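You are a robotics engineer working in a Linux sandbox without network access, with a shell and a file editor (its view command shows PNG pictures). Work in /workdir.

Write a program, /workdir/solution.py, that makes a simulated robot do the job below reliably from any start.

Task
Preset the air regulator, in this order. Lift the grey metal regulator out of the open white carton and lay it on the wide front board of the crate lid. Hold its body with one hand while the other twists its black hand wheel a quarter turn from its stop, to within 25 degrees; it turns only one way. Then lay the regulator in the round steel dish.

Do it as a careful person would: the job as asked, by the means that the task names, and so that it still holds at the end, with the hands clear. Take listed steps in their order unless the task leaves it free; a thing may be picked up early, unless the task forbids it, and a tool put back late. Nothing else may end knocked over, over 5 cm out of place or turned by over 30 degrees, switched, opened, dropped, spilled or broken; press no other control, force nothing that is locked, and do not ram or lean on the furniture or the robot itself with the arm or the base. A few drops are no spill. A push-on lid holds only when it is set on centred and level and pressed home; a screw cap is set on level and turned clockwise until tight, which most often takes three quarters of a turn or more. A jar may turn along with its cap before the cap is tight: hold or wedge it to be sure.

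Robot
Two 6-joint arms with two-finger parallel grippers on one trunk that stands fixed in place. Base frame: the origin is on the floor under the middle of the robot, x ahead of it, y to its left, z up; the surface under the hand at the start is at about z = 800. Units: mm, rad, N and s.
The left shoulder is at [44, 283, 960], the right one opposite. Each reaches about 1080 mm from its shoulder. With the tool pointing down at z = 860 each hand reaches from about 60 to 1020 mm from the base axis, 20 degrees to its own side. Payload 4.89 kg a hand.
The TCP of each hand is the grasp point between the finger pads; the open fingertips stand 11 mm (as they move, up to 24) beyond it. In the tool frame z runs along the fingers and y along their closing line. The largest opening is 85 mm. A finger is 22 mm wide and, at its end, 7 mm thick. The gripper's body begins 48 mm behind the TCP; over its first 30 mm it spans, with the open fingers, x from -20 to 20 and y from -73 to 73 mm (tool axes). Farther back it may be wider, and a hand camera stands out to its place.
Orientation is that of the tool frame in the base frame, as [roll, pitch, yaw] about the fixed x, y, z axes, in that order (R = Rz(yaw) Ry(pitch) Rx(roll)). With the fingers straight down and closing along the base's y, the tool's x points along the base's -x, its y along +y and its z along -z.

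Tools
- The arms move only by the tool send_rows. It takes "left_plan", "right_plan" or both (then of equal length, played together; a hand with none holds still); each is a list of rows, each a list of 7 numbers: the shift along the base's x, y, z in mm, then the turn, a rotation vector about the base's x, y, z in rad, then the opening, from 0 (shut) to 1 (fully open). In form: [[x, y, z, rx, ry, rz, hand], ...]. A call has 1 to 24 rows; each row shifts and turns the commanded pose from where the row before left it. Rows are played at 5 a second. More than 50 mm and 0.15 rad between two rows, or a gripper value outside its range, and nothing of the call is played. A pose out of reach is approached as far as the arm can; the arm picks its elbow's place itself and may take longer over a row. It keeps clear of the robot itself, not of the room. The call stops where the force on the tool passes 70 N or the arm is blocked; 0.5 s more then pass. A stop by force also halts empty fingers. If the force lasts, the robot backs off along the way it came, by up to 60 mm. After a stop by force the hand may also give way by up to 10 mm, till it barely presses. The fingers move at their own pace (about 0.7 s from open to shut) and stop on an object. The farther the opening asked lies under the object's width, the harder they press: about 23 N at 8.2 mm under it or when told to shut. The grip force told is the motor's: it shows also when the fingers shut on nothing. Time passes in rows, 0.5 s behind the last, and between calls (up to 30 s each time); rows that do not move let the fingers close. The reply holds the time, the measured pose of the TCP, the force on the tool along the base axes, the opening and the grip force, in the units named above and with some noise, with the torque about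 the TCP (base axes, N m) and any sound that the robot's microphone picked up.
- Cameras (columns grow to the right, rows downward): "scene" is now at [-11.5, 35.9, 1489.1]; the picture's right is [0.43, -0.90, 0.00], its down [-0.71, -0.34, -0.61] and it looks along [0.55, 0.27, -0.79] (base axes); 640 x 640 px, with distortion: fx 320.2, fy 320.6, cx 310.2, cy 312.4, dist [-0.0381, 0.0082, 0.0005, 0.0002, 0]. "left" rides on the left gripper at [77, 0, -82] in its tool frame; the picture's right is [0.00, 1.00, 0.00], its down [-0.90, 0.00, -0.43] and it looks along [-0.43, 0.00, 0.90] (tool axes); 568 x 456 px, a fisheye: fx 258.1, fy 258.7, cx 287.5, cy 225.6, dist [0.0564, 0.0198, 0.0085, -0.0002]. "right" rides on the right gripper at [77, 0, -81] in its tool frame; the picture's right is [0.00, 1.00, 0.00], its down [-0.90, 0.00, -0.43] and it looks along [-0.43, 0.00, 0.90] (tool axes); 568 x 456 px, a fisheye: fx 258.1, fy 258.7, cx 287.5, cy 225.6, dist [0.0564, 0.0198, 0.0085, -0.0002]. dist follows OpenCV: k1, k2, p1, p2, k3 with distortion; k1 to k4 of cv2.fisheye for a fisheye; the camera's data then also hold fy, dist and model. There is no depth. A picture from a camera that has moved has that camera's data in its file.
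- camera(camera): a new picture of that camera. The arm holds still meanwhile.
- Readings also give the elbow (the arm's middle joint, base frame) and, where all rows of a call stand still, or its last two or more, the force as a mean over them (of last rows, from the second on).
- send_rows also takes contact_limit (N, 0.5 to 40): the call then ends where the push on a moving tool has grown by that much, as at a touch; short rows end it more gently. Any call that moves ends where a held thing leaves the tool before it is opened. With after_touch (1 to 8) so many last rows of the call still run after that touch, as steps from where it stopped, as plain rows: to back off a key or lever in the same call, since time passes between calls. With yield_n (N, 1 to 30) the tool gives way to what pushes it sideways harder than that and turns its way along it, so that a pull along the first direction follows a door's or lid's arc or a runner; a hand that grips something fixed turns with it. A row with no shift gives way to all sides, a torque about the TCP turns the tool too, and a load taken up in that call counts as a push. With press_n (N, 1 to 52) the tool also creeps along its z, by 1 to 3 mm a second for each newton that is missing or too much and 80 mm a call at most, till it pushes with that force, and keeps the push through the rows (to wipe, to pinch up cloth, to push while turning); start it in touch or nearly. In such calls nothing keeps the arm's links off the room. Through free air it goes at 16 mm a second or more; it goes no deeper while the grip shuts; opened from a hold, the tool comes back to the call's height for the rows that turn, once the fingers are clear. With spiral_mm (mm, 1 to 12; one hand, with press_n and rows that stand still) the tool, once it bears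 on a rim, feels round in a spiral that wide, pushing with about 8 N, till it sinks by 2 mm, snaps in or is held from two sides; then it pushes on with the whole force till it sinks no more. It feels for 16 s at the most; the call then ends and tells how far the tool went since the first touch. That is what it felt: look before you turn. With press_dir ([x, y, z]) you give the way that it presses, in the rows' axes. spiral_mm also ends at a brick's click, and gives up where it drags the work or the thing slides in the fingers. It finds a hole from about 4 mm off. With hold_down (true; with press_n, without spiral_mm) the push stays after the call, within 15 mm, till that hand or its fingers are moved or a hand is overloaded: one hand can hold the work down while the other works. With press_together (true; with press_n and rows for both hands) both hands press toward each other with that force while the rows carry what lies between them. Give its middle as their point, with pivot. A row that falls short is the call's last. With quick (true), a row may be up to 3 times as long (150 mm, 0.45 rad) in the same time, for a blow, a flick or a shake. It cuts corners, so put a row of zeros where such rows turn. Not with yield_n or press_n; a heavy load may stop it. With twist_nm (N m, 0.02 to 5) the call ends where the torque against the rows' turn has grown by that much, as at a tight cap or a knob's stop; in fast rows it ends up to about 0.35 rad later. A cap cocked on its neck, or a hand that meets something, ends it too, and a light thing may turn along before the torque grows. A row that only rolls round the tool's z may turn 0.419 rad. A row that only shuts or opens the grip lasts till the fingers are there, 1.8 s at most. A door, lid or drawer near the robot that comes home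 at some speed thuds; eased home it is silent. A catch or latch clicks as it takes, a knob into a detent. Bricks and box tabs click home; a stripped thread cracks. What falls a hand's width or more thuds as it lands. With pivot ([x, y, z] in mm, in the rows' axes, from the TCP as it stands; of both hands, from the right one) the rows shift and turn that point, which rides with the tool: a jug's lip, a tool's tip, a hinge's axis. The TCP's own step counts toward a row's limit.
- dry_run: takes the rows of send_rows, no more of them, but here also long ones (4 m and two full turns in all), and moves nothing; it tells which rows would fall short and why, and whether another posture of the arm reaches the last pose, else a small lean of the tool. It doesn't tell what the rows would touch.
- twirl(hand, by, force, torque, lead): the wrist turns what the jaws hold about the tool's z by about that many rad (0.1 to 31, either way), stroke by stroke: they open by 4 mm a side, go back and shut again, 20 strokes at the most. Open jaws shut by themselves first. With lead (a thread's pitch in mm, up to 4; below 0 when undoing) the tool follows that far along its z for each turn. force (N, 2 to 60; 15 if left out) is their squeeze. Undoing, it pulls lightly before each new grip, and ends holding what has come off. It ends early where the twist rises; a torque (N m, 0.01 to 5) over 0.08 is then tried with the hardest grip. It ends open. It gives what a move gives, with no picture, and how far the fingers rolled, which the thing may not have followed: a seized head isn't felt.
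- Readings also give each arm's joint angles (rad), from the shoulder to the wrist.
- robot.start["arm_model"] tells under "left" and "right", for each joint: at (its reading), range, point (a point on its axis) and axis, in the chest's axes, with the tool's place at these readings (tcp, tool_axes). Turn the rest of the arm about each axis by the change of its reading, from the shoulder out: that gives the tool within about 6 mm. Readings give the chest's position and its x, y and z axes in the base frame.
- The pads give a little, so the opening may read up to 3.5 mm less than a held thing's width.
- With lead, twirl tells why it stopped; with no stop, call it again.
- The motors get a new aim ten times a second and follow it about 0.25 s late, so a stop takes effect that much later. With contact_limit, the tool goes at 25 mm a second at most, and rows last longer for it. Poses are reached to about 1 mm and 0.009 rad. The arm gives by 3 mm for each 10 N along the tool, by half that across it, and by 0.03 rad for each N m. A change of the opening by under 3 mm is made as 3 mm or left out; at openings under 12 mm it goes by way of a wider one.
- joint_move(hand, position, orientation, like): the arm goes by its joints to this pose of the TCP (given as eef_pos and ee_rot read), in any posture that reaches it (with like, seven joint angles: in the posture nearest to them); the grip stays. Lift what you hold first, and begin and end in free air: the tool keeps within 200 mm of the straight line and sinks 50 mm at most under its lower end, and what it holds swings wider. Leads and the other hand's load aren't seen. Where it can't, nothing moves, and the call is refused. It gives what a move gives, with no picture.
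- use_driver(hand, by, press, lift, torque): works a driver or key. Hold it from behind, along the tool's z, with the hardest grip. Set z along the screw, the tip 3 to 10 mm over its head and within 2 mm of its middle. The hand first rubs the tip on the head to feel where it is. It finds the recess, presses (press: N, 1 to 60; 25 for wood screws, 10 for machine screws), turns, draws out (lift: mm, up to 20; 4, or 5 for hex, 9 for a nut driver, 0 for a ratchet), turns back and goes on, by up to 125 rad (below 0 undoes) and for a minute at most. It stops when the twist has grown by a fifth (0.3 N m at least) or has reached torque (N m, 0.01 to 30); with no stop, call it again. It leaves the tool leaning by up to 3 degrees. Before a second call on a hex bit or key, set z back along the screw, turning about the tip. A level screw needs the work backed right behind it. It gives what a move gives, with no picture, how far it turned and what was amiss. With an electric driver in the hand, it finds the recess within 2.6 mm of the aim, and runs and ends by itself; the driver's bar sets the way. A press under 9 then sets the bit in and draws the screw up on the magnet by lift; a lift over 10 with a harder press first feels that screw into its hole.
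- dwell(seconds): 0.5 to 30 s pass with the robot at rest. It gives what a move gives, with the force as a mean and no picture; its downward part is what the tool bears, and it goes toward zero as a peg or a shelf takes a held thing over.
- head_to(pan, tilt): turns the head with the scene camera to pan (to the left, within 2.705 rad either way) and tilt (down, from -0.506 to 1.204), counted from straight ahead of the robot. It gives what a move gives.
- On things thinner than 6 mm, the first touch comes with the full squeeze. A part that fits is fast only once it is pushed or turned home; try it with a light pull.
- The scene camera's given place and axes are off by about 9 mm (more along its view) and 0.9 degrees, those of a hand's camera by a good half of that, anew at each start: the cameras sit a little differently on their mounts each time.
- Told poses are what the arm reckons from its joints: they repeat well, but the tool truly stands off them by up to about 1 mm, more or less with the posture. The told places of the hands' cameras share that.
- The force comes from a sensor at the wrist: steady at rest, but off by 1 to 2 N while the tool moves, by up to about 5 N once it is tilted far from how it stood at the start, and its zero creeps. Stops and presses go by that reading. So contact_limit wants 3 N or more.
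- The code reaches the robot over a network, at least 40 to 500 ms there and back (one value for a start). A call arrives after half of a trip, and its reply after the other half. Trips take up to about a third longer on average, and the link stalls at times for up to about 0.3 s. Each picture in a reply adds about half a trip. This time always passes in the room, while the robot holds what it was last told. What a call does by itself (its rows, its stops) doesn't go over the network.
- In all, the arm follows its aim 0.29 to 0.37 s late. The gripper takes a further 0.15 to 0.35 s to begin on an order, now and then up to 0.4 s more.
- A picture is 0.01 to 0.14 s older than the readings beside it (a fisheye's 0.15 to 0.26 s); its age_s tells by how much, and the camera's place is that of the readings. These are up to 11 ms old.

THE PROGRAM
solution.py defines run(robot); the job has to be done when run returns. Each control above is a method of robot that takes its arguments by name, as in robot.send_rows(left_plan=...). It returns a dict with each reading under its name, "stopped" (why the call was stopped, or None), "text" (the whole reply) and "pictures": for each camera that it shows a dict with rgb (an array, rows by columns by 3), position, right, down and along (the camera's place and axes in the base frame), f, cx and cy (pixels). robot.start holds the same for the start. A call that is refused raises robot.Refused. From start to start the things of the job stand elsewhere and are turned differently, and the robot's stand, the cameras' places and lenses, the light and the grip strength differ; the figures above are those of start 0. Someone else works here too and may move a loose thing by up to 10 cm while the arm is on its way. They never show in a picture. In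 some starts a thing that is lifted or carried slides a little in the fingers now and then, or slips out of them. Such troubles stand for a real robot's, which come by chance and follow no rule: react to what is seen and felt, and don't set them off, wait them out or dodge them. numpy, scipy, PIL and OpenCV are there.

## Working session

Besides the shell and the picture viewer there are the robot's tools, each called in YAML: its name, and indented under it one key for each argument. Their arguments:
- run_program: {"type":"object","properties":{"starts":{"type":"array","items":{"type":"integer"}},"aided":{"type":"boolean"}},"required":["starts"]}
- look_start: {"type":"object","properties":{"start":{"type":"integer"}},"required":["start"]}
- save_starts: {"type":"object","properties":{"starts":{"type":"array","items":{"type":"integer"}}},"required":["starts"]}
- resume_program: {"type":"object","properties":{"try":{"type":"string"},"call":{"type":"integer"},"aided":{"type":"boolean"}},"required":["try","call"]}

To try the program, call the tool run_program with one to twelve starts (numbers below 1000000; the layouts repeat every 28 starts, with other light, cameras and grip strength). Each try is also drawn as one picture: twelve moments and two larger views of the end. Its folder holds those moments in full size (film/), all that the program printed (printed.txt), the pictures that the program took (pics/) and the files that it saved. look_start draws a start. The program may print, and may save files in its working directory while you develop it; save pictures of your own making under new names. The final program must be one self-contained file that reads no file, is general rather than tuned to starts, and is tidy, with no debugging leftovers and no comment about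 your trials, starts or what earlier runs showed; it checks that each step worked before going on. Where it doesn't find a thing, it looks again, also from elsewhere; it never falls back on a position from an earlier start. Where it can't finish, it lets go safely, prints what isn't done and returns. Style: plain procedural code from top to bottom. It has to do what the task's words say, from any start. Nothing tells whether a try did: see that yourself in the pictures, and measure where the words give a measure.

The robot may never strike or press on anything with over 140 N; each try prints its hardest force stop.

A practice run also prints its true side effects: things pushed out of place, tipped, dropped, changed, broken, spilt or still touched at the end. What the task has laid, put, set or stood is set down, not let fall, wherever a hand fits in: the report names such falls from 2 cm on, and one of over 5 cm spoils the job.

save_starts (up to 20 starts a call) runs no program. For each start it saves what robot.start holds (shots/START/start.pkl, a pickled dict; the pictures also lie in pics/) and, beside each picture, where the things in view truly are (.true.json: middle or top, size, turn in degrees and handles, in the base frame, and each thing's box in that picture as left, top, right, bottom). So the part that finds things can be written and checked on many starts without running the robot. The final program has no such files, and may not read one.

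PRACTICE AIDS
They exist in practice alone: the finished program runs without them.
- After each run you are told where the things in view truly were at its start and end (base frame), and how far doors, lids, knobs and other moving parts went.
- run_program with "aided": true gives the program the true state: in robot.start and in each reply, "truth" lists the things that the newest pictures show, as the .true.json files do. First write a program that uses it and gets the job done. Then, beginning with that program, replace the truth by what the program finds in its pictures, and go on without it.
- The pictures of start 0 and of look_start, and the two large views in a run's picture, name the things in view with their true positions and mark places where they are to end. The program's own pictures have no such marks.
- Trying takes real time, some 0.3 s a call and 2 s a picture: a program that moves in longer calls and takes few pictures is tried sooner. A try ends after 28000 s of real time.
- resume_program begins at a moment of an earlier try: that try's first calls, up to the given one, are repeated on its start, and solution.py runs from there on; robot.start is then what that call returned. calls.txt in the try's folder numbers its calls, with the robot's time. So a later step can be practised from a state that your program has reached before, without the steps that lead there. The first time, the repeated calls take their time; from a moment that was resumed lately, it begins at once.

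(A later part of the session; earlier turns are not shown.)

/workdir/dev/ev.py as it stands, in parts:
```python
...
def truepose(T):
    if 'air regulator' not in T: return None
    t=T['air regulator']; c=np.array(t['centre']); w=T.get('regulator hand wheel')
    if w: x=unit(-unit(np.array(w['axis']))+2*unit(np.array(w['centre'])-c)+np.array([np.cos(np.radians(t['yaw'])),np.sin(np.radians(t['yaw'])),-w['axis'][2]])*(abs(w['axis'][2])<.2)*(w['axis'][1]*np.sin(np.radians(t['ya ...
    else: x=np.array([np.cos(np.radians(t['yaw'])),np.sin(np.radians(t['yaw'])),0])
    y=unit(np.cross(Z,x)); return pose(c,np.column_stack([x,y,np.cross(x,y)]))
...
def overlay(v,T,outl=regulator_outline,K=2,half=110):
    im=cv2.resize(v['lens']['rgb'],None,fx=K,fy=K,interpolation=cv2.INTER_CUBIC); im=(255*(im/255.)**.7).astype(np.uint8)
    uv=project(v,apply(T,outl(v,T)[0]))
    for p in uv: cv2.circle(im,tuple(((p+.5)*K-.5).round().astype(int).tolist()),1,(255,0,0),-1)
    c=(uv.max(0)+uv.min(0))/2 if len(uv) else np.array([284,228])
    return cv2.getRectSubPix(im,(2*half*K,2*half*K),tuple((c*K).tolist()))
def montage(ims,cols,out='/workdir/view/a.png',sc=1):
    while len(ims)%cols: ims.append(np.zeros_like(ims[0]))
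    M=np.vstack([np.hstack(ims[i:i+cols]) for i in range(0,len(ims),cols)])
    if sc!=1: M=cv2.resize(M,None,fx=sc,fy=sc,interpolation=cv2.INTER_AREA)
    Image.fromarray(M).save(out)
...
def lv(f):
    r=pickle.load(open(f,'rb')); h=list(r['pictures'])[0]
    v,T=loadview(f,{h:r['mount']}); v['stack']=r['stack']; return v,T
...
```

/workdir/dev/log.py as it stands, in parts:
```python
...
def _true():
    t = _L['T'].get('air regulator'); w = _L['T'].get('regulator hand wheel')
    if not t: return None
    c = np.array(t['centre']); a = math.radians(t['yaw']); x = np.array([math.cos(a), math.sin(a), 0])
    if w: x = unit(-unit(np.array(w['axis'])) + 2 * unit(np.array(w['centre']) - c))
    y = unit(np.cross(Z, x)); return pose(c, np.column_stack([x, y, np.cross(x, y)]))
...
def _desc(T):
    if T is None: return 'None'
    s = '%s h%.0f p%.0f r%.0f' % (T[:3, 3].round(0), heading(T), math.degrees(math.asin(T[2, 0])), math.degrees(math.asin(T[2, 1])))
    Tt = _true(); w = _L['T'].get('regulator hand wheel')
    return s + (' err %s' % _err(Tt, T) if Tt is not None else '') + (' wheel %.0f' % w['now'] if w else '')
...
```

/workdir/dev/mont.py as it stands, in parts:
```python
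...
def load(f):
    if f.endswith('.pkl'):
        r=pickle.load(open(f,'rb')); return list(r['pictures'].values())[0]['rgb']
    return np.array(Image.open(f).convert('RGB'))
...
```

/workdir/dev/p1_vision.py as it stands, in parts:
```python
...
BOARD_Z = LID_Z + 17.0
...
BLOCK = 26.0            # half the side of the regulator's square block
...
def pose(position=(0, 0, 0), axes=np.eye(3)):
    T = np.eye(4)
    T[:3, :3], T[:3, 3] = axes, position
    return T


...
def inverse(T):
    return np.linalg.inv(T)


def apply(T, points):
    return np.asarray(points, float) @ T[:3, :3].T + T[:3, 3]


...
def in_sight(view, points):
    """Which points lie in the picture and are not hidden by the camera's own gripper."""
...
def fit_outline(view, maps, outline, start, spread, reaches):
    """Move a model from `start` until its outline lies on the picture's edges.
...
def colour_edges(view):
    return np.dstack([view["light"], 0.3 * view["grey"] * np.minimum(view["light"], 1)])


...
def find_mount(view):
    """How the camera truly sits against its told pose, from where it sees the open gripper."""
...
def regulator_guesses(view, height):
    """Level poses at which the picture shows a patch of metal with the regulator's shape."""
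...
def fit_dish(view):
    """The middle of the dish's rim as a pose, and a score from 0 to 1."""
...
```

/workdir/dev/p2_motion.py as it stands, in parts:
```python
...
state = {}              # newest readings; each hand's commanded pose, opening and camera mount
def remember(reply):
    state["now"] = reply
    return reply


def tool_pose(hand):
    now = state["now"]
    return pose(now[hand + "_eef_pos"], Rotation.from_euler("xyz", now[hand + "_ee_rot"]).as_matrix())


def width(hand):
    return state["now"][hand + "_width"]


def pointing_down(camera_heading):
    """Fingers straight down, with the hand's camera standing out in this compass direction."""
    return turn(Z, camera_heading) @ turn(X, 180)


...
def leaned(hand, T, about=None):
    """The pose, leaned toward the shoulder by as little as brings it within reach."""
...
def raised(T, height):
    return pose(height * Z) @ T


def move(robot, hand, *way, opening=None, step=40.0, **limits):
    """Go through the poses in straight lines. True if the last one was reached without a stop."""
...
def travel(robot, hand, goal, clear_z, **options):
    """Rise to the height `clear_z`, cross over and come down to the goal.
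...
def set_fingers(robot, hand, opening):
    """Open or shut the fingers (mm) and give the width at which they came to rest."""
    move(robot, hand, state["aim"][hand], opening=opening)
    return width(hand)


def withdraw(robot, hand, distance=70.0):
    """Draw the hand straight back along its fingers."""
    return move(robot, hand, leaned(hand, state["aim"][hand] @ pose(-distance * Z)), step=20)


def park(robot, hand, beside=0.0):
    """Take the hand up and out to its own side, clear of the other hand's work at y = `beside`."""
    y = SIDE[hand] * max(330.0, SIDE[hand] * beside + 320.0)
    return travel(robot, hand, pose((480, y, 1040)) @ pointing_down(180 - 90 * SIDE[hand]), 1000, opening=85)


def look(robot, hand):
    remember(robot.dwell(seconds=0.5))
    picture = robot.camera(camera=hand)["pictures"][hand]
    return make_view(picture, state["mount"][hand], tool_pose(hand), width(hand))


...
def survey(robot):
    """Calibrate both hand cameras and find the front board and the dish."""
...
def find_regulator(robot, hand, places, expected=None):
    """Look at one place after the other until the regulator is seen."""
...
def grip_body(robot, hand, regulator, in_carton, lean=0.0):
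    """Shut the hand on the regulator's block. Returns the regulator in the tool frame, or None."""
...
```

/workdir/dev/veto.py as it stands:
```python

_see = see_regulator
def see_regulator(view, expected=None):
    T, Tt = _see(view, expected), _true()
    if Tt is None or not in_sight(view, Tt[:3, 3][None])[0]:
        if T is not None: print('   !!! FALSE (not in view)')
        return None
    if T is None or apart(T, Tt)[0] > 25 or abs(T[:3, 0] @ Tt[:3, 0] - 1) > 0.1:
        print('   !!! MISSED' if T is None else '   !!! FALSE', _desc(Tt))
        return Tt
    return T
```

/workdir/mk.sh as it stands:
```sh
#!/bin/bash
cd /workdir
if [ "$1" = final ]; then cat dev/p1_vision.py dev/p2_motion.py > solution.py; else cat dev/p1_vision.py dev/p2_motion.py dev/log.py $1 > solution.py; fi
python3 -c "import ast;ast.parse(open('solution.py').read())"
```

```bash
cd /workdir && head -14 runs/008_start4/printed.txt | cut -c1-220; echo; head -40 runs/008_start7/printed.txt | cut -c1-220; grep -n -i "left\b.*tool\|slip\|thud\|sound" runs/008_start4/calls.txt | head; sed -n 15,24p runs/008_start4/calls.txt | cut -c1-400
```

```text
#3 p01 find_mount: 0.93 [ 3.5  3.3 -0.2 -0.1 -0.1  0.1]
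#3 p01 find_board: 405.1684975404246 true [415.0, 70.0, 817.0]
#3 p01 fit_dish: 0.95 [ 482. -194.  858.] err [ 0.8 -0.1 -0.8]
#6 p02 find_mount: 0.90 [-2.4 -3.3 -3.7  0.3 -0.4 -0.1]
#6 p02 fit_dish: 0.74 [ 482. -191.  850.] err [ 1.2  2.7 -8.7]
#10 p03 see_regulator: 0.74 [851. 242. 828.] h272 p-0 r0 err [-1.  -0.1 -0.   0.   0.   0.1] wheel -0
#13 p04 see_regulator: 0.69 [851. 242. 828.] h272 p0 r0 err [-0.9  0.3 -0.   0.  -0.   0. ] wheel -0
#16 p04 set_fingers: left w 52.0 F [-0.4, -0.3, 0.3]
   #18 t=35.0 left STOP row 15 (left hand): the held thing left the tool; the comma [438.0, 124.1, 946.7] F [0.3, -0.1, 0.0] T [0.03, 0.04, 0.0] w 32.0 []
#21 p04 let_go: done
#24 p05 see_regulator: 0.66 [505. 138. 843.] h268 p-0 r0 err [-0.7 -1.1 -0.   0.   0.   0.7] wheel 6
#27 p06 see_regulator: 0.77 [430. 166. 843.] h332 p0 r-0 err [ 0.   0.5 -0.  -0.  -0.  -0.1] wheel 6
#27 p06 reach_for: FAILED
#27 p06 grip_body: FAILED

#3 p01 find_mount: 0.95 [ 0.2  0.4 -3.8 -0.2 -0.1 -0.2]
#3 p01 find_board: 506.69666962678826 true [515.0, 20.0, 817.0]
#3 p01 fit_dish: 0.86 [566. -30. 845.] err [  5.4  -8.7 -13.7]
#6 p02 find_mount: 0.85 [ 2.   3.7  6.5 -0.1 -0.3  0.4]
#6 p02 fit_dish: 0.71 [560. -18. 850.] err [-0.6  2.7 -8.7]
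#10 p03 see_regulator: 0.73 [950. 193. 828.] h272 p-0 r0 err [-1.6 -0.9 -0.   0.   0.  -0. ] wheel -0
#13 p04 see_regulator: 0.61 [951. 192. 828.] h272 p0 r0 err [-0.8 -0.2 -0.   0.  -0.  -0.2] wheel -0
#16 p04 set_fingers: left w 52.5 F [-0.2, 0.9, -0.2]
   #17 t=32.1 left STOP row 6 (left hand): the held thing left the tool; the comman [948.6, 200.0, 927.6] F [0.1, 0.1, 0.2] T [-0.02, 0.01, -0.01] w 0.0 []
#20 p04 let_go: done
#23 p05 see_regulator: 0.75 [960. 191. 828.] h271 p-0 r0 err [-0.3 -0.3 -0.   0.   0.  -0.1] wheel 3
#26 p06 see_regulator: 0.62 [960. 191. 828.] h270 p0 r0 err [-0.2  0.2 -0.   0.  -0.  -0.1] wheel 3
   #28 t=50.3 left STOP row 5 (left hand): the force on the tool changed by as much [959.1, 199.3, 893.9] F [-1.0, -0.5, 2.5] T [-0.01, -0.05, -0.04] w 59.2 []
   #30 t=53.6 left STOP row 6 (left hand): the force on the tool changed by as much [957.0, 199.1, 890.8] F [-1.2, -0.1, 2.3] T [0.01, -0.09, 0.01] w 59.5 []
   #32 t=56.6 left STOP row 5 (left hand): the force on the tool changed by as much [953.9, 198.7, 889.2] F [-0.6, 0.6, 1.0] T [-0.05, -0.01, 0.0] w 59.2 []
   #34 t=59.9 left STOP row 6 (left hand): the force on the tool changed by as much [952.4, 199.3, 885.8] F [-1.6, 0.2, 0.4] T [-0.06, -0.08, -0.01] w 59.2 []
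#35 p06 reach_for: FAILED
#35 p06 grip_body: FAILED
#38 p07 see_regulator: 0.75 [961. 192. 828.] h270 p-0 r0 err [-0.7 -1.3 -0.   0.   0.   0.3] wheel 3
#41 p08 see_regulator: 0.62 [961. 192. 828.] h270 p0 r0 err [-0.6 -0.7 -0.   0.  -0.   0.2] wheel 3
   #43 t=74.2 left STOP row 5 (left hand): the force on the tool changed by as much [960.4, 199.5, 893.5] F [-1.3, 0.0, 2.0] T [-0.03, -0.04, 0.01] w 59.2 []
   #45 t=77.6 left STOP row 6 (left hand): the force on the tool changed by as much [957.6, 200.1, 890.9] F [-0.8, 0.3, 2.8] T [-0.02, -0.07, 0.01] w 59.2 []
   #47 t=80.8 left STOP row 5 (left hand): the force on the tool changed by as much [955.4, 199.5, 889.0] F [-1.9, 0.0, 1.3] T [0.02, -0.03, 0.03] w 59.2 []
   #49 t=84.1 left STOP row 6 (left hand): the force on the tool changed by as much [954.1, 199.3, 884.9] F [-0.1, 0.3, 0.4] T [-0.04, -0.02, 0.0] w 59.2 []
#50 p08 reach_for: FAILED
#50 p08 grip_body: FAILED
#53 p09 see_regulator: 0.79 [963. 192. 828.] h270 p-0 r0 err [-1.1 -1.  -0.   0.   0.   0.2] wheel 3
#56 p10 see_regulator: 0.63 [963. 192. 828.] h270 p0 r0 err [-0.5 -0.5 -0.   0.  -0.   0.2] wheel 3
   #58 t=98.6 left STOP row 5 (left hand): the force on the tool changed by as much [962.0, 200.1, 894.0] F [-1.0, 0.0, 0.9] T [-0.01, 0.0, 0.0] w 59.2 []
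   #60 t=101.7 left STOP row 5 (left hand): the force on the tool changed by as much [963.8, 199.2, 894.1] F [-1.3, 0.3, 1.9] T [0.0, -0.07, 0.02] w 59.2 []
   #62 t=104.9 left STOP row 5 (left hand): the force on the tool changed by as much [962.0, 199.6, 893.3] F [-1.2, 0.5, 1.9] T [0.0, -0.02, 0.01] w 59.2 []
   #64 t=108.2 left STOP row 6 (left hand): the force on the tool changed by as much [959.8, 199.1, 890.2] F [-0.8, 0.1, 2.6] T [0.01, -0.1, 0.01] w 59.2 []
#65 p10 reach_for: FAILED
#65 p10 grip_body: FAILED
#68 p11 see_regulator: 0.77 [964. 192. 828.] h270 p-0 r0 err [-0.7 -0.4 -0.   0.   0.  -0.2] wheel 3
#71 p12 see_regulator: 0.64 [964. 192. 828.] h270 p0 r0 err [-0.7  0.1 -0.   0.  -0.  -0.3] wheel 3
   #73 t=121.7 left STOP row 5 (left hand): the force on the tool changed by as much [963.3, 200.1, 894.0] F [-1.3, -0.6, 1.4] T [0.02, -0.03, 0.0] w 59.2 []
   #75 t=124.8 left STOP row 5 (left hand): the force on the tool changed by as much [964.1, 199.3, 893.9] F [-1.0, 0.1, 2.4] T [-0.06, -0.05, -0.02] w 59.2 []
   #77 t=127.9 left STOP row 5 (left hand): the force on the tool changed by as much [962.9, 200.5, 893.5] F [-1.4, 0.7, 1.9] T [-0.01, -0.08, 0.01] w 59.2 []
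   #79 t=131.0 left STOP row 5 (left hand): the force on the tool changed by as much [960.3, 199.4, 890.8] F [0.1, -0.1, 1.4] T [0.01, -0.01, 0.0] w 59.2 []
15 26.5 s send_rows
16 28.8 s send_rows
17 31.2 s send_rows
18 35.0 s send_rows
19 36.9 s dwell
20 38.9 s send_rows
21 40.5 s send_rows
22 42.5 s send_rows
23 43.9 s dwell
24 44.2 s camera
```

View /workdir/runs/008_start7/film.png

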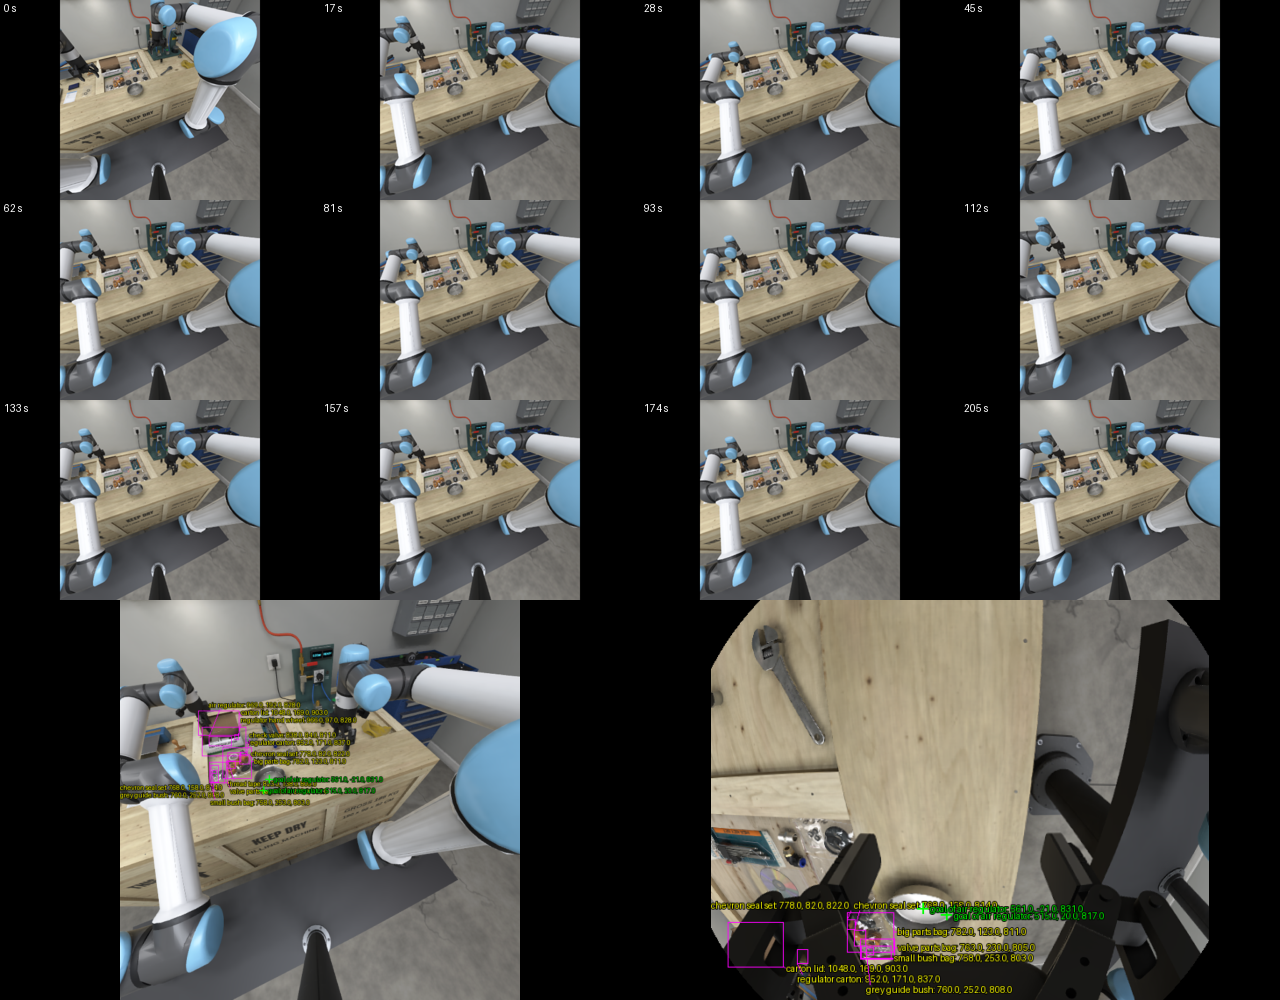

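```bash
cd /workdir
cat > dev/x1.py <<'E'
def rel(robot, tag):
    look(robot, 'left'); Tt = _true()
    print(tag, 'tcp', tool_pose('left')[:3, 3], 'w', width('left'), 'gf', state['now']['left_gripper_force'], 'F', state['now']['left_force'], 'tool in reg', apply(inverse(Tt), tool_pose('left')[:3, 3]), _desc(Tt)[:40])
    return Tt
def do_job(robot):
    board, dish = survey(robot); state['board'] = board
    park(robot, 'right', 100)
    reg = find_regulator(robot, 'left', [(board + 400, 200)])
    held = grip_body(robot, 'left', reg, True); rel(robot, 'side')
    s = state['aim']['left']
    move(robot, 'left', leaned('left', raised(s, 10)), step=5); rel(robot, 'up')
    remember(robot.dwell(seconds=15)); rel(robot, 'later')
    move(robot, 'left', raised(s, -5), step=2, contact_limit=4); set_fingers(robot, 'left', 59.5); withdraw(robot, 'left', 70)
    reg = rel(robot, 'free')
    g = reg @ pose((-17, 0, 38)) @ pointing_down(270)
    g = leaned('left', g, about=apply(reg, (-17, 0, 0)))
    travel(robot, 'left', leaned('left', raised(g, 45)), 950, opening=58); rel(robot, 'hover')
    move(robot, 'left', g, step=3, contact_limit=4); rel(robot, 'down')
    move(robot, 'left', raised(state['aim']['left'], 2.5)); set_fingers(robot, 'left', 0); rel(robot, 'pinch')
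    s = state['aim']['left']
    move(robot, 'left', leaned('left', raised(s, 10)), step=5); rel(robot, 'up')
    remember(robot.dwell(seconds=15)); rel(robot, 'later')
    move(robot, 'left', leaned('left', raised(s, 40)), leaned('left', raised(s, 88)), step=15); rel(robot, 'high')
    travel(robot, 'left', pose((board - reg[0, 3], 0, 40)) @ s, s[2, 3] + 88, step=30); rel(robot, 'over')
    move(robot, 'left', raised(state['aim']['left'], -40), step=2, contact_limit=4); rel(robot, 'set')
    set_fingers(robot, 'left', 60); withdraw(robot, 'left', 70); rel(robot, 'end')
E
./mk.sh dev/x1.py
```

```text
(no output)
```

run_program:
  starts: [4,11]
  aided: true

```text
start 4: the program ran to its end; ended at 121 s after 58 calls; force stops 0; side effects: air regulator was let fall 2 cm into its place; picture: runs/009_start4/film.png
truly, at the start (base frame, mm): air regulator middle [851.0, 241.0, 828.0], turned -88.0 degrees; front lid board top [415.0, 70.0, 817.0], turned -90.0 degrees; regulator hand wheel middle [854.0, 146.0, 828.0], turned to -0.0 degrees (shut 0.0, open 2160.0); parts dish top [481.0, -194.0, 831.0], turned 82.0 degrees; steel parts dish middle [481.0, -194.0, 838.0], turned 82.0 degrees; 45 mm O-ring middle [624.0, -104.0, 808.0], turned -90.0 degrees; 53 mm O-ring middle [616.0, -117.0, 804.0], turned -90.0 degrees; o-ring bag middle [645.0, -115.0, 804.0]; 9 x 16 x 3.5 mm stem seal middle [622.0, -109.0, 803.0], turned -90.0 degrees; flat flange gasket middle [616.0, -115.0, 801.0], turned -90.0 degrees; 14 mm O-ring middle [664.0, -115.0, 802.0], turned -90.0 degrees; small o-ring bag middle [670.0, -115.0, 802.0]; steel hex nipple middle [732.0, -119.0, 810.0], turned 88.0 degrees; grey wiper ring middle [635.0, 302.0,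 805.0], turned -90.0 degrees; 8 x 20 x 6 mm valve seat middle [605.0, 262.0, 804.0], turned -90.0 degrees; push-in elbow middle [739.0, -67.0, 812.0], turned 177.0 degrees
truly, at the end (base frame, mm): air regulator middle [838.0, 255.0, 828.0], turned -98.0 degrees; front lid board top [415.0, 70.0, 817.0], turned -90.0 degrees; parts dish top [481.0, -194.0, 831.0], turned 82.0 degrees; 8 x 20 x 6 mm valve seat middle [605.0, 262.0, 804.0], turned -90.0 degrees; steel parts dish middle [481.0, -194.0, 838.0], turned 82.0 degrees; thermal switch middle [605.0, 177.0, 804.0], turned -88.0 degrees; chevron seal set middle [622.0, 208.0, 814.0], turned -90.0 degrees; rubber valve cup middle [635.0, 262.0, 806.0], turned -90.0 degrees; grey wiper ring middle [635.0, 302.0, 805.0], turned -90.0 degrees; small cup bag middle [646.0, 263.0, 804.0]; oval rubber gasket cap middle [623.0, 137.0, 805.0], turned -56.0 degrees; chevron seal set middle [648.0, 169.0, 821.0], turned 122.0 degrees; grey guide bush middle [660.0, 302.0, 808.0], turned -55.0 degrees; small bush bag middle [658.0, 303.0, 803.0]; valve parts bag middle [663.0, 281.0, 805.0]; chevron seal set middle [668.0, 208.0, 814.0], turned -90.0 degrees
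truly, parts that move: regulator hand wheel turns from 0 (shut) to 2160 (open) degrees: -0 at the start, -0 to 0.4 on the way, -0 at the end; carton lid turns from 0 (shut) to 150 (open) degrees: 150 at the start, 150 to 150 on the way, 150 at the end; regulator adjusting screw slides from 0 (shut) to 8 (open) mm: -0 at the start, -0 to -0 on the way, 0 at the end
p02 fit_dish: 0.80 [ 482. -191.  851.] err [ 1.3  2.9 -8.1]
#10 p03 see_regulator: 0.77 [851. 242. 828.] h272 p-0 r0 err [-1.1  0.  -0.   0.   0.   0. ] wheel -0
#13 p04 see_regulator: 0.68 [851. 242. 828.] h272 p0 r0 err [-1.1  0.2 -0.   0.  -0.   0. ] wheel -0
#16 p04 set_fingers: left w 52.0 F [-0.7, 0.3, 2.6]
side tcp [849.4 250.3 859.2] w 52.0 gf 37.5 F [-0.5, 0.3, 2.7] tool in reg [-9.3 -0.3 31.2] [850. 241. 828.] h272 p0 r-0 err [ 0.  0
up tcp [849.4 250.4 867.7] w 52.0 gf 37.3 F [0.0, -0.2, -4.6] tool in reg [-9.6 -0.3 30.6] [850. 241. 837.] h272 p-0 r-0 err [ 0.  
later tcp [849.4 250.4 867.7] w 52.0 gf 38.0 F [0.0, 0.2, -5.0] tool in reg [-9.4 -0.3 31.7] [850. 241. 836.] h272 p0 r-0 err [ 0.  0
   #25 t=53.9 left STOP row 7 (left hand): the force on the tool changed by as much [849.5, 250.3, 859.4] F [-0.1, 0.4, -2.3] T [-0.04, 0.0, 0.01] w 52.0 []
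free tcp [849.4 250.3 929.4] w 59.6 gf 0.1 F [-0.3, -0.5, 0.2] tool in reg [ -8.3  -0.3 101.4] [850. 242. 828.] h272 p0 r-0 err [ 0.  0
hover tcp [848.7 259.  911. ] w 59.6 gf 0.0 F [-0.5, 0.1, 0.0] tool in reg [-17.   -0.8  83. ] [850. 242. 828.] h272 p0 r-0 err [ 0.  0
down tcp [849.4 258.6 865.6] w 59.6 gf 0.2 F [-0.5, 0.1, 0.1] tool in reg [-16.6  -0.1  37.6] [850. 242. 828.] h272 p0 r-0 err [ 0.  0
#37 p10 set_fingers: left w 48.8 F [-0.4, 0.2, 0.1]
pinch tcp [849.5 258.8 868.6] w 48.8 gf 37.7 F [-0.6, 0.3, 0.1] tool in reg [-17.8   0.1  40.6] [850. 241. 828.] h272 p0 r-0 err [ 0.  0
up tcp [849.1 258.9 878. ] w 48.8 gf 37.2 F [-0.1, 0.2, -5.0] tool in reg [-17.9  -0.3  41. ] [850. 241. 837.] h272 p0 r-0 err [ 0.  0
later tcp [849.1 258.9 878.1] w 48.8 gf 37.7 F [-0.2, 0.4, -4.9] tool in reg [-17.9  -0.3  41.1] [850. 241. 837.] h272 p0 r-0 err [ 0.  0
   #46 t=99.7 left STOP row 5 (left hand): the held thing left the tool; the comman [849.1, 259.3, 942.0] F [-0.3, 0.0, -0.6] T [0.02, -0.05, 0.0] w 7.1 []
high tcp [849.1 259.  942.3] w 0.0 gf 31.0 F [-0.3, 0.2, -0.1] tool in reg [ -5.5  10.5 114.3] [838. 255. 828.] h262 p0 r0 err [ 0. -0.
over tcp [404.8 259.5 908.4] w 0.0 gf 30.9 F [-0.5, 0.0, 0.2] tool in reg [  53.9 -429.9   80.4] [838. 255. 828.] h262 p0 r0 err [ 0. -0.
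set tcp [405.4 259.4 868.6] w 0.0 gf 31.2 F [-0.3, -0.3, -0.4] tool in reg [  53.9 -429.2   40.6] [838. 255. 828.] h262 p0 r0 err [ 0. -0.
end tcp [404.9 259.3 938.3] w 60.5 gf 0.1 F [-0.5, -0.2, -0.8] tool in reg [  54.1 -429.7  110.3] [838. 255. 828.] h262 p0 r0 err [ 0. -0.
Done: the regulator is preset and lies in the dish.

start 11: the program ran to its end; ended at 116 s after 58 calls; force stops 0; side effects: none; picture: runs/009_start11/film.png
truly, at the start (base frame, mm): air regulator middle [951.0, 141.0, 828.0], turned -88.0 degrees; front lid board top [515.0, -30.0, 817.0], turned -90.0 degrees; regulator hand wheel middle [954.0, 46.0, 828.0], turned to -0.0 degrees (shut 0.0, open 2160.0); parts dish top [488.0, -396.0, 831.0], turned -104.0 degrees; steel parts dish middle [488.0, -396.0, 838.0], turned -104.0 degrees; 8 x 20 x 6 mm valve seat middle [705.0, 162.0, 804.0], turned -90.0 degrees; grey wiper ring middle [735.0, 202.0, 805.0], turned -90.0 degrees; chevron seal set middle [722.0, 108.0, 814.0], turned -90.0 degrees; rubber valve cup middle [735.0, 162.0, 806.0], turned -90.0 degrees; thermal switch middle [705.0, 77.0, 804.0], turned -88.0 degrees; small cup bag middle [746.0, 163.0, 804.0]; grey guide bush middle [760.0, 202.0, 808.0], turned -55.0 degrees; small bush bag middle [758.0, 203.0, 803.0]; valve parts bag middle [763.0, 180.0, 805.0]; chevron seal set middle [748.0, 69.0, 821.0], turned 122.0 degrees; chevron seal set middle [768.0, 108.0, 814.0], turned -90.0 degrees
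truly, at the end (base frame, mm): air regulator middle [506.0, 140.0, 843.0], turned -88.0 degrees; front lid board top [515.0, -30.0, 817.0], turned -90.0 degrees; regulator hand wheel middle [510.0, 45.0, 843.0], turned to 0.0 degrees (shut 0.0, open 2160.0); parts dish top [488.0, -396.0, 831.0], turned -104.0 degrees; regulator adjusting screw middle [509.0, 64.0, 843.0], slid to 0.0 (shut 0.0, open 8.0); steel parts dish middle [488.0, -396.0, 838.0], turned -104.0 degrees; 8 x 20 x 6 mm valve seat middle [705.0, 162.0, 804.0], turned -90.0 degrees; thermal switch middle [705.0, 77.0, 804.0], turned -88.0 degrees; chevron seal set middle [722.0, 108.0, 814.0], turned -90.0 degrees; rubber valve cup middle [735.0, 162.0, 806.0], turned -90.0 degrees; grey wiper ring middle [735.0, 202.0, 805.0], turned -90.0 degrees; small cup bag middle [746.0, 163.0, 804.0]; oval rubber gasket cap middle [723.0, 37.0, 805.0], turned -56.0 degrees; chevron seal set middle [748.0, 69.0, 821.0], turned 122.0 degrees; grey guide bush middle [760.0, 202.0, 808.0], turned -55.0 degrees; small bush bag middle [758.0, 203.0, 803.0]
truly, parts that move: regulator hand wheel turns from 0 (shut) to 2160 (open) degrees: -0 at the start, -0 to -0 on the way, 0 at the end; carton lid turns from 0 (shut) to 150 (open) degrees: 150 at the start, 150 to 150 on the way, 150 at the end; regulator adjusting screw slides from 0 (shut) to 8 (open) mm: -0 at the start, -0 to -0 on the way, 0 at the end
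_dish: 0.85 [ 488. -401.  851.] err [ 0.1 -5.  -8.3]
#10 p03 see_regulator: 0.81 [950. 142. 828.] h271 p-0 r0 err [-1.2 -1.  -0.   0.   0.  -0.3] wheel -0
#13 p04 see_regulator: 0.75 [950. 141. 828.] h272 p0 r0 err [-0.4 -0.6 -0.   0.  -0.  -0.2] wheel -0
#16 p04 set_fingers: left w 52.9 F [-0.5, -0.1, -0.2]
side tcp [949.6 149.5 860. ] w 52.9 gf 37.4 F [-0.2, -0.1, -0.3] tool in reg [-8.5 -0.1 32. ] [950. 141. 828.] h272 p0 r-0 err [ 0.  0
up tcp [949.6 149.5 868.8] w 52.9 gf 37.4 F [-0.6, 0.4, -4.7] tool in reg [-8.5 -1.2 31.8] [951. 141. 837.] h271 p0 r-0 err [0. 0. 
later tcp [949.6 149.6 868.8] w 52.9 gf 36.9 F [-0.5, 0.5, -4.9] tool in reg [-8.6 -1.2 31.8] [951. 141. 837.] h271 p0 r-0 err [0. 0. 
   #25 t=53.3 left STOP row 8 (left hand): the force on the tool changed by as much [949.1, 149.6, 860.0] F [-0.1, -0.7, -3.7] T [0.06, -0.08, 0.02] w 52.9 []
free tcp [943.2 151.2 929.4] w 59.1 gf 0.0 F [0.0, -0.8, -0.1] tool in reg [-10.4  -6.5 101.4] [950. 141. 828.] h272 p0 r-0 err [ 0.  0
hover tcp [947.2 158.3 910.7] w 59.1 gf 0.0 F [-0.2, -0.3, -0.3] tool in reg [-17.4  -2.3  82.7] [950. 141. 828.] h272 p0 r-0 err [ 0.  0
down tcp [947.6 158.3 865.8] w 59.1 gf 0.2 F [-0.1, 0.6, -0.7] tool in reg [-17.4  -1.9  37.8] [950. 141. 828.] h272 p0 r-0 err [ 0.  0
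#37 p10 set_fingers: left w 49.2 F [-0.4, 0.4, -0.5]
pinch tcp [947.8 158.4 867.8] w 49.2 gf 37.3 F [-0.5, 0.1, -0.6] tool in reg [-19.5  -1.6  39.8] [950. 139. 828.] h272 p0 r-0 err [ 0.  0
up tcp [947.8 158.6 878. ] w 49.2 gf 37.2 F [-0.8, -0.5, -4.8] tool in reg [-19.7  -2.6  40. ] [951. 139. 838.] h272 p0 r-0 err [ 0. -0
later tcp [947.8 158.6 878. ] w 49.2 gf 37.4 F [-0.6, -0.6, -4.7] tool in reg [-19.7  -2.6  40. ] [951. 139. 838.] h272 p0 r-0 err [ 0. -0
high tcp [947.8 158.3 955.7] w 49.2 gf 37.3 F [0.6, 0.3, -4.8] tool in reg [-19.6  -4.6  40.1] [953. 138. 916.] h272 p1 r-0 err [-0.  0
over tcp [503.2 158.3 908.2] w 49.2 gf 37.5 F [0.1, 0.2, -3.6] tool in reg [-18.4  -2.2  40.2] [506. 140. 868.] h272 p0 r-0 err [ 0.  0
   #52 t=109.0 left STOP row 15 (left hand): the force on the tool changed by as muc [503.8, 158.7, 882.9] F [-0.4, 0.1, -3.3] T [0.05, -0.06, 0.0] w 49.2 []
set tcp [503.8 158.6 882.9] w 49.2 gf 37.7 F [-0.6, -0.5, -3.8] tool in reg [-18.7  -1.5  39.9] [506. 140. 843.] h272 p0 r-0 err [0. 0. 
end tcp [498.6 160.1 952.9] w 60.7 gf 0.1 F [0.0, 0.1, -0.4] tool in reg [-20.4  -6.6 109.9] [506. 140. 843.] h272 p0 r-0 err [0. 0. 
Done: the regulator is preset and lies in the dish.
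```

```bash
cd /workdir
cd dev && cat > ds.py <<'E'
from ev import *
def dataset(pat='../runs/0*_start*/p*.pkl',skip=('006',)):
    for f in sorted(glob.glob(pat)):
        if any('/'+s in f for s in skip) and not f.endswith(('p03.pkl','p04.pkl','p06.pkl')): continue
        r=pickle.load(open(f,'rb'))
        if 'mount' not in r or 'truth' not in r: continue
        v,T=lv(f); v['name']=f.split('/')[2][:3]+'/'+f.split('start')[1].split('/')[0]+'/'+f.split('/')[-1][:-4]; v['file']=f
        if np.allclose(r['mount'],np.eye(4)): v['camera']=v['camera']@find_mount(v)[0]
        yield v,T
E
cat > t.py <<'E'
from ds import *
ims=[]
for v,T in dataset('../runs/00[78]_start*/p*.pkl'):
    t=T.get('parts dish')
    if not t: continue
    c=np.array(t['top'])+28*Z
    if not in_sight(v,c[None])[0] or np.linalg.norm(c-v['camera'][:3,3])>420: continue
    R,s=fit_dish(v); print(v['name'],'%.2f'%s,R[:3,3]-c, 'cam',v['camera'][:3,3]-c)
    if len(ims)<12 and (abs(R[2,3]-c[2])>3 or len(ims)%3==0):
        im=overlay(v,pose(c),dish_outline,K=2,half=110); ims.append(im)
montage(ims,4)
E
python3 t.py
```

```text
007/0/p02 0.94 [ 0.5 -1.1  1.4] cam [-38.8 -14.3 305.8]
007/0/p15 0.81 [ 0.3 -0.1  0.9] cam [ -0.7  85.7 131.2]
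007/0/p16 0.96 [ 1.3 -0.2  1.5] cam [  1.3 -41.8 257.1]
007/0/p33 0.92 [-3.8  2.6 -5.3] cam [251.4   4.6 257.9]
008/11/p02 0.85 [ 0.2 -5.1 -7.5] cam [-68.4 174.6 299.1]
008/11/p11 0.75 [-0.  -0.5  0.4] cam [  0.1  76.6 133. ]
008/11/p12 0.71 [-0.1 -0.3  0.6] cam [ -0.2  82.  142.6]
008/11/p13 0.96 [ 1.6 -0.   1.6] cam [  2.  -45.  252.7]
008/11/p14 0.95 [1.7 0.1 1.6] cam [  1.2 -46.5 256.1]
008/3/p02 0.90 [  2.8   1.3 -10.1] cam [-88.1  51.2 314.9]
008/3/p12 0.86 [ 0.6 -0.2  0.6] cam [ 13.7  81.  144.1]
008/3/p13 0.76 [-2.5  2.1 -6.4] cam [ -9.1 -44.3 267.8]
008/3/p14 0.81 [-2.6  2.4 -6.9] cam [ -9.3 -44.3 272. ]
008/4/p02 0.74 [ 1.2  2.7 -8.7] cam [-62.3 -27.9 305.5]
008/4/p16 0.70 [-3.  -2.2 -4.2] cam [  0.6  81.5 145.7]
008/4/p17 0.80 [ 0.1 -0.1  0.9] cam [ -4.3  80.8 145.1]
008/4/p18 0.79 [-2.1  1.8 -7. ] cam [  2.5 -47.  257.9]
008/4/p19 0.77 [-1.6  2.3 -6.9] cam [  2.9 -46.  262.1]
008/7/p01 0.86 [  5.4  -8.7 -13.7] cam [-139.3  241.9  304.6]
008/7/p02 0.71 [-0.6  2.7 -8.7] cam [-131.7 -196.3  298.8]
```

View /workdir/view/a.png

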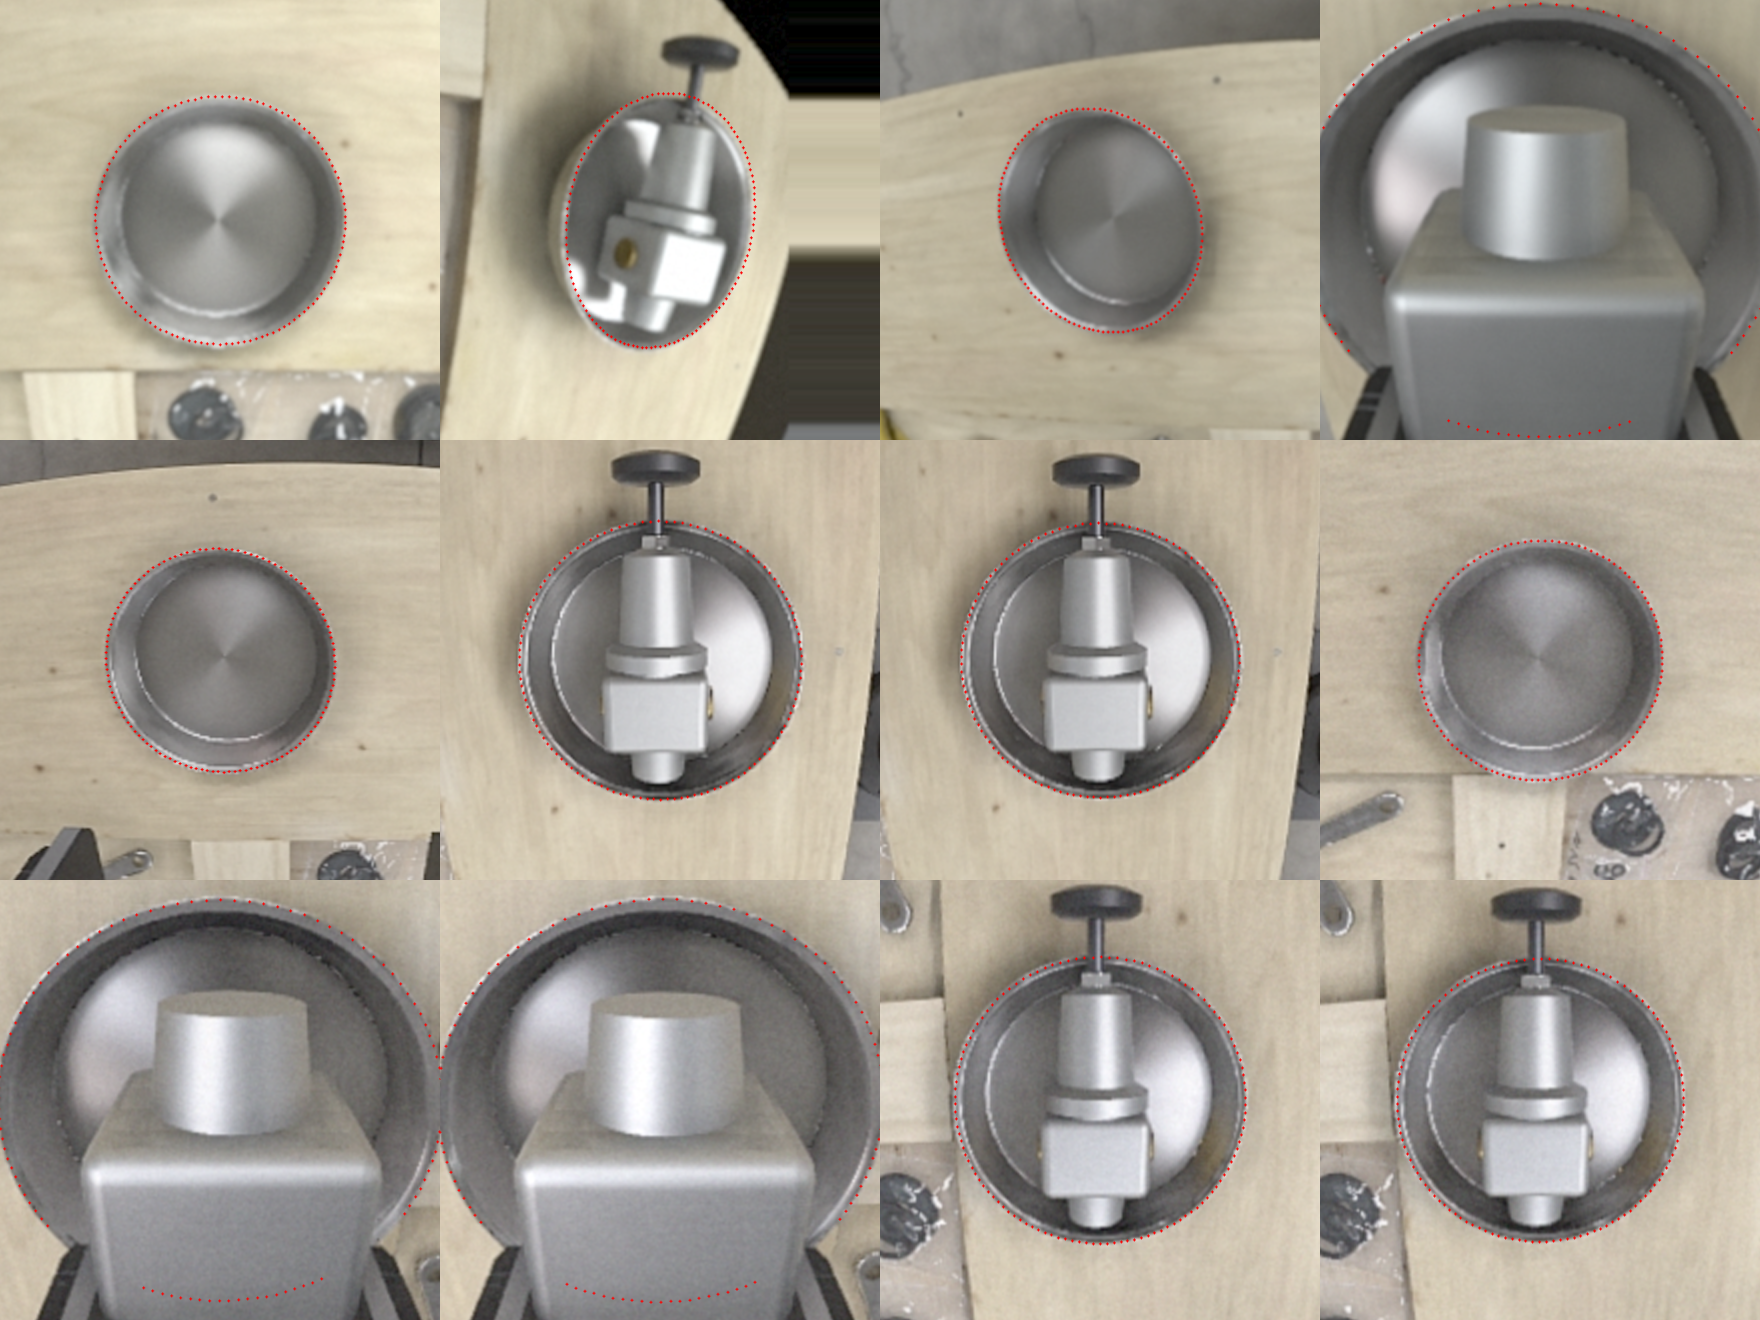

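```bash
cd /workdir/dev && cat > t.py <<'E'
from ds import *
import p1_vision as P
for v,T in dataset('../runs/00[78]_start*/p*.pkl'):
    t=T.get('parts dish')
    if not t: continue
    c=np.array(t['top'])+28*Z
    if not in_sight(v,c[None])[0] or np.linalg.norm(c-v['camera'][:3,3])>420: continue
    out=[]
    for wl,wg in ((1,.3),(.5,.4),(.2,.5)):
        maps=np.dstack([wl*v['light'],wg*v['grey']*np.minimum(v['light'],1)])
        R,s=fit_outline(v,maps,dish_outline,pose(c+[4,-4,0]),np.array([10,10,.01,.01,.01,.01]),(10,6,4,3))
        out.append('%.2f %s'%(s,(R[:2,3]-c[:2])))
    print(v['name'],*out,sep='\t')
E
python3 t.py
cat > fits.py <<'E'
from ds import *
out=[]; t0=time.time()
for v,T in dataset():
    if v['opening']<55: continue
    Tt=truepose(T); maps=colour_edges(v)
    vis=Tt is not None and in_sight(v,apply(Tt,[(-50,0,15),(0,0,25),(50,0,15)])).all() and np.linalg.norm(Tt[:3,3]-v['camera'][:3,3])<450
    G=regulator_guesses(v,BOARD_Z+BLOCK-5)
    for k,g in enumerate(G+([Tt] if vis else [])):
        F,s=fit_outline(v,maps,regulator_outline,g,np.array((10,10,8,8,6,8.)),(12,8,5,4,3))
        near=Tt is not None and np.linalg.norm(F[:3,3]-Tt[:3,3])<22 and F[:3,0]@Tt[:3,0]>.97
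        out.append((v['file'],v['name'],F,s,near,k==len(G),vis,v['camera']))
pickle.dump(out,open('fits.pkl','wb')); print(len(out),time.time()-t0)
E
python3 fits.py
```

```text
007/0/p02	0.94 [ 0.9 -1. ]	0.87 [ 0.7 -0.9]	0.71 [ 0.7 -0.7]
007/0/p15	0.56 [-0.6 -3.1]	0.51 [-0.7 -3. ]	0.58 [-0.  1.]
007/0/p16	0.95 [1.1 0.1]	0.94 [1. 0.]	0.67 [ 1.2 -0.3]
007/0/p33	0.87 [3.6 2.6]	0.91 [3.  1.9]	0.78 [2.6 3.2]
008/11/p02	0.89 [ 0.9 -1.5]	0.89 [ 1.2 -0.7]	0.86 [0.4 1.1]
008/11/p11	0.76 [-0.  -0.4]	0.47 [-0.7 -3.8]	0.66 [-0.6  0.6]
008/11/p12	0.51 [-1.  -3.7]	0.53 [-0.8 -3.7]	0.41 [-1.5 -3.6]
008/11/p13	0.96 [1.5 0.2]	0.94 [1.5 0.2]	0.69 [ 0.5 -0.6]
008/11/p14	0.96 [1.5 0.4]	0.92 [1.6 0.4]	0.66 [2.  0.4]
008/3/p02	0.98 [ 0.7 -0. ]	0.98 [1.  0.3]	0.88 [-0.4  1.4]
008/3/p12	0.59 [-0.5 -3.4]	0.56 [-0.2 -3.4]	0.75 [0.8 0.8]
008/3/p13	0.98 [-0.1 -0. ]	0.98 [ 0.1 -0.3]	0.76 [-1.4 -1.2]
008/3/p14	0.96 [-0.2  0. ]	0.98 [ 0.  -0.2]	0.80 [-1.3 -1.3]
008/4/p02	0.77 [1.1 0.2]	0.93 [-0.3 -0.7]	0.81 [-0.8 -0.8]
008/4/p16	0.54 [-1.  -3.1]	0.53 [-0.9 -3.1]	0.41 [-2.4 -2.6]
008/4/p17	0.52 [-0.6 -3.3]	0.52 [-0.4 -3.3]	0.39 [-1.9 -3. ]
008/4/p18	0.97 [ 0.8 -0.7]	0.96 [ 0.8 -0.7]	0.79 [-0.2 -1.7]
008/4/p19	0.98 [ 0.9 -0.5]	0.97 [ 0.9 -0.6]	0.68 [-0.4 -1.7]
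008/7/p01	0.96 [ 1.5 -1.3]	0.92 [ 1.7 -0.9]	0.85 [0.8 1.9]
008/7/p02	0.71 [-1.  -3.4]	0.85 [-0.2 -1.7]	0.90 [-1.7 -0.9]
688 90.10585737228394
```

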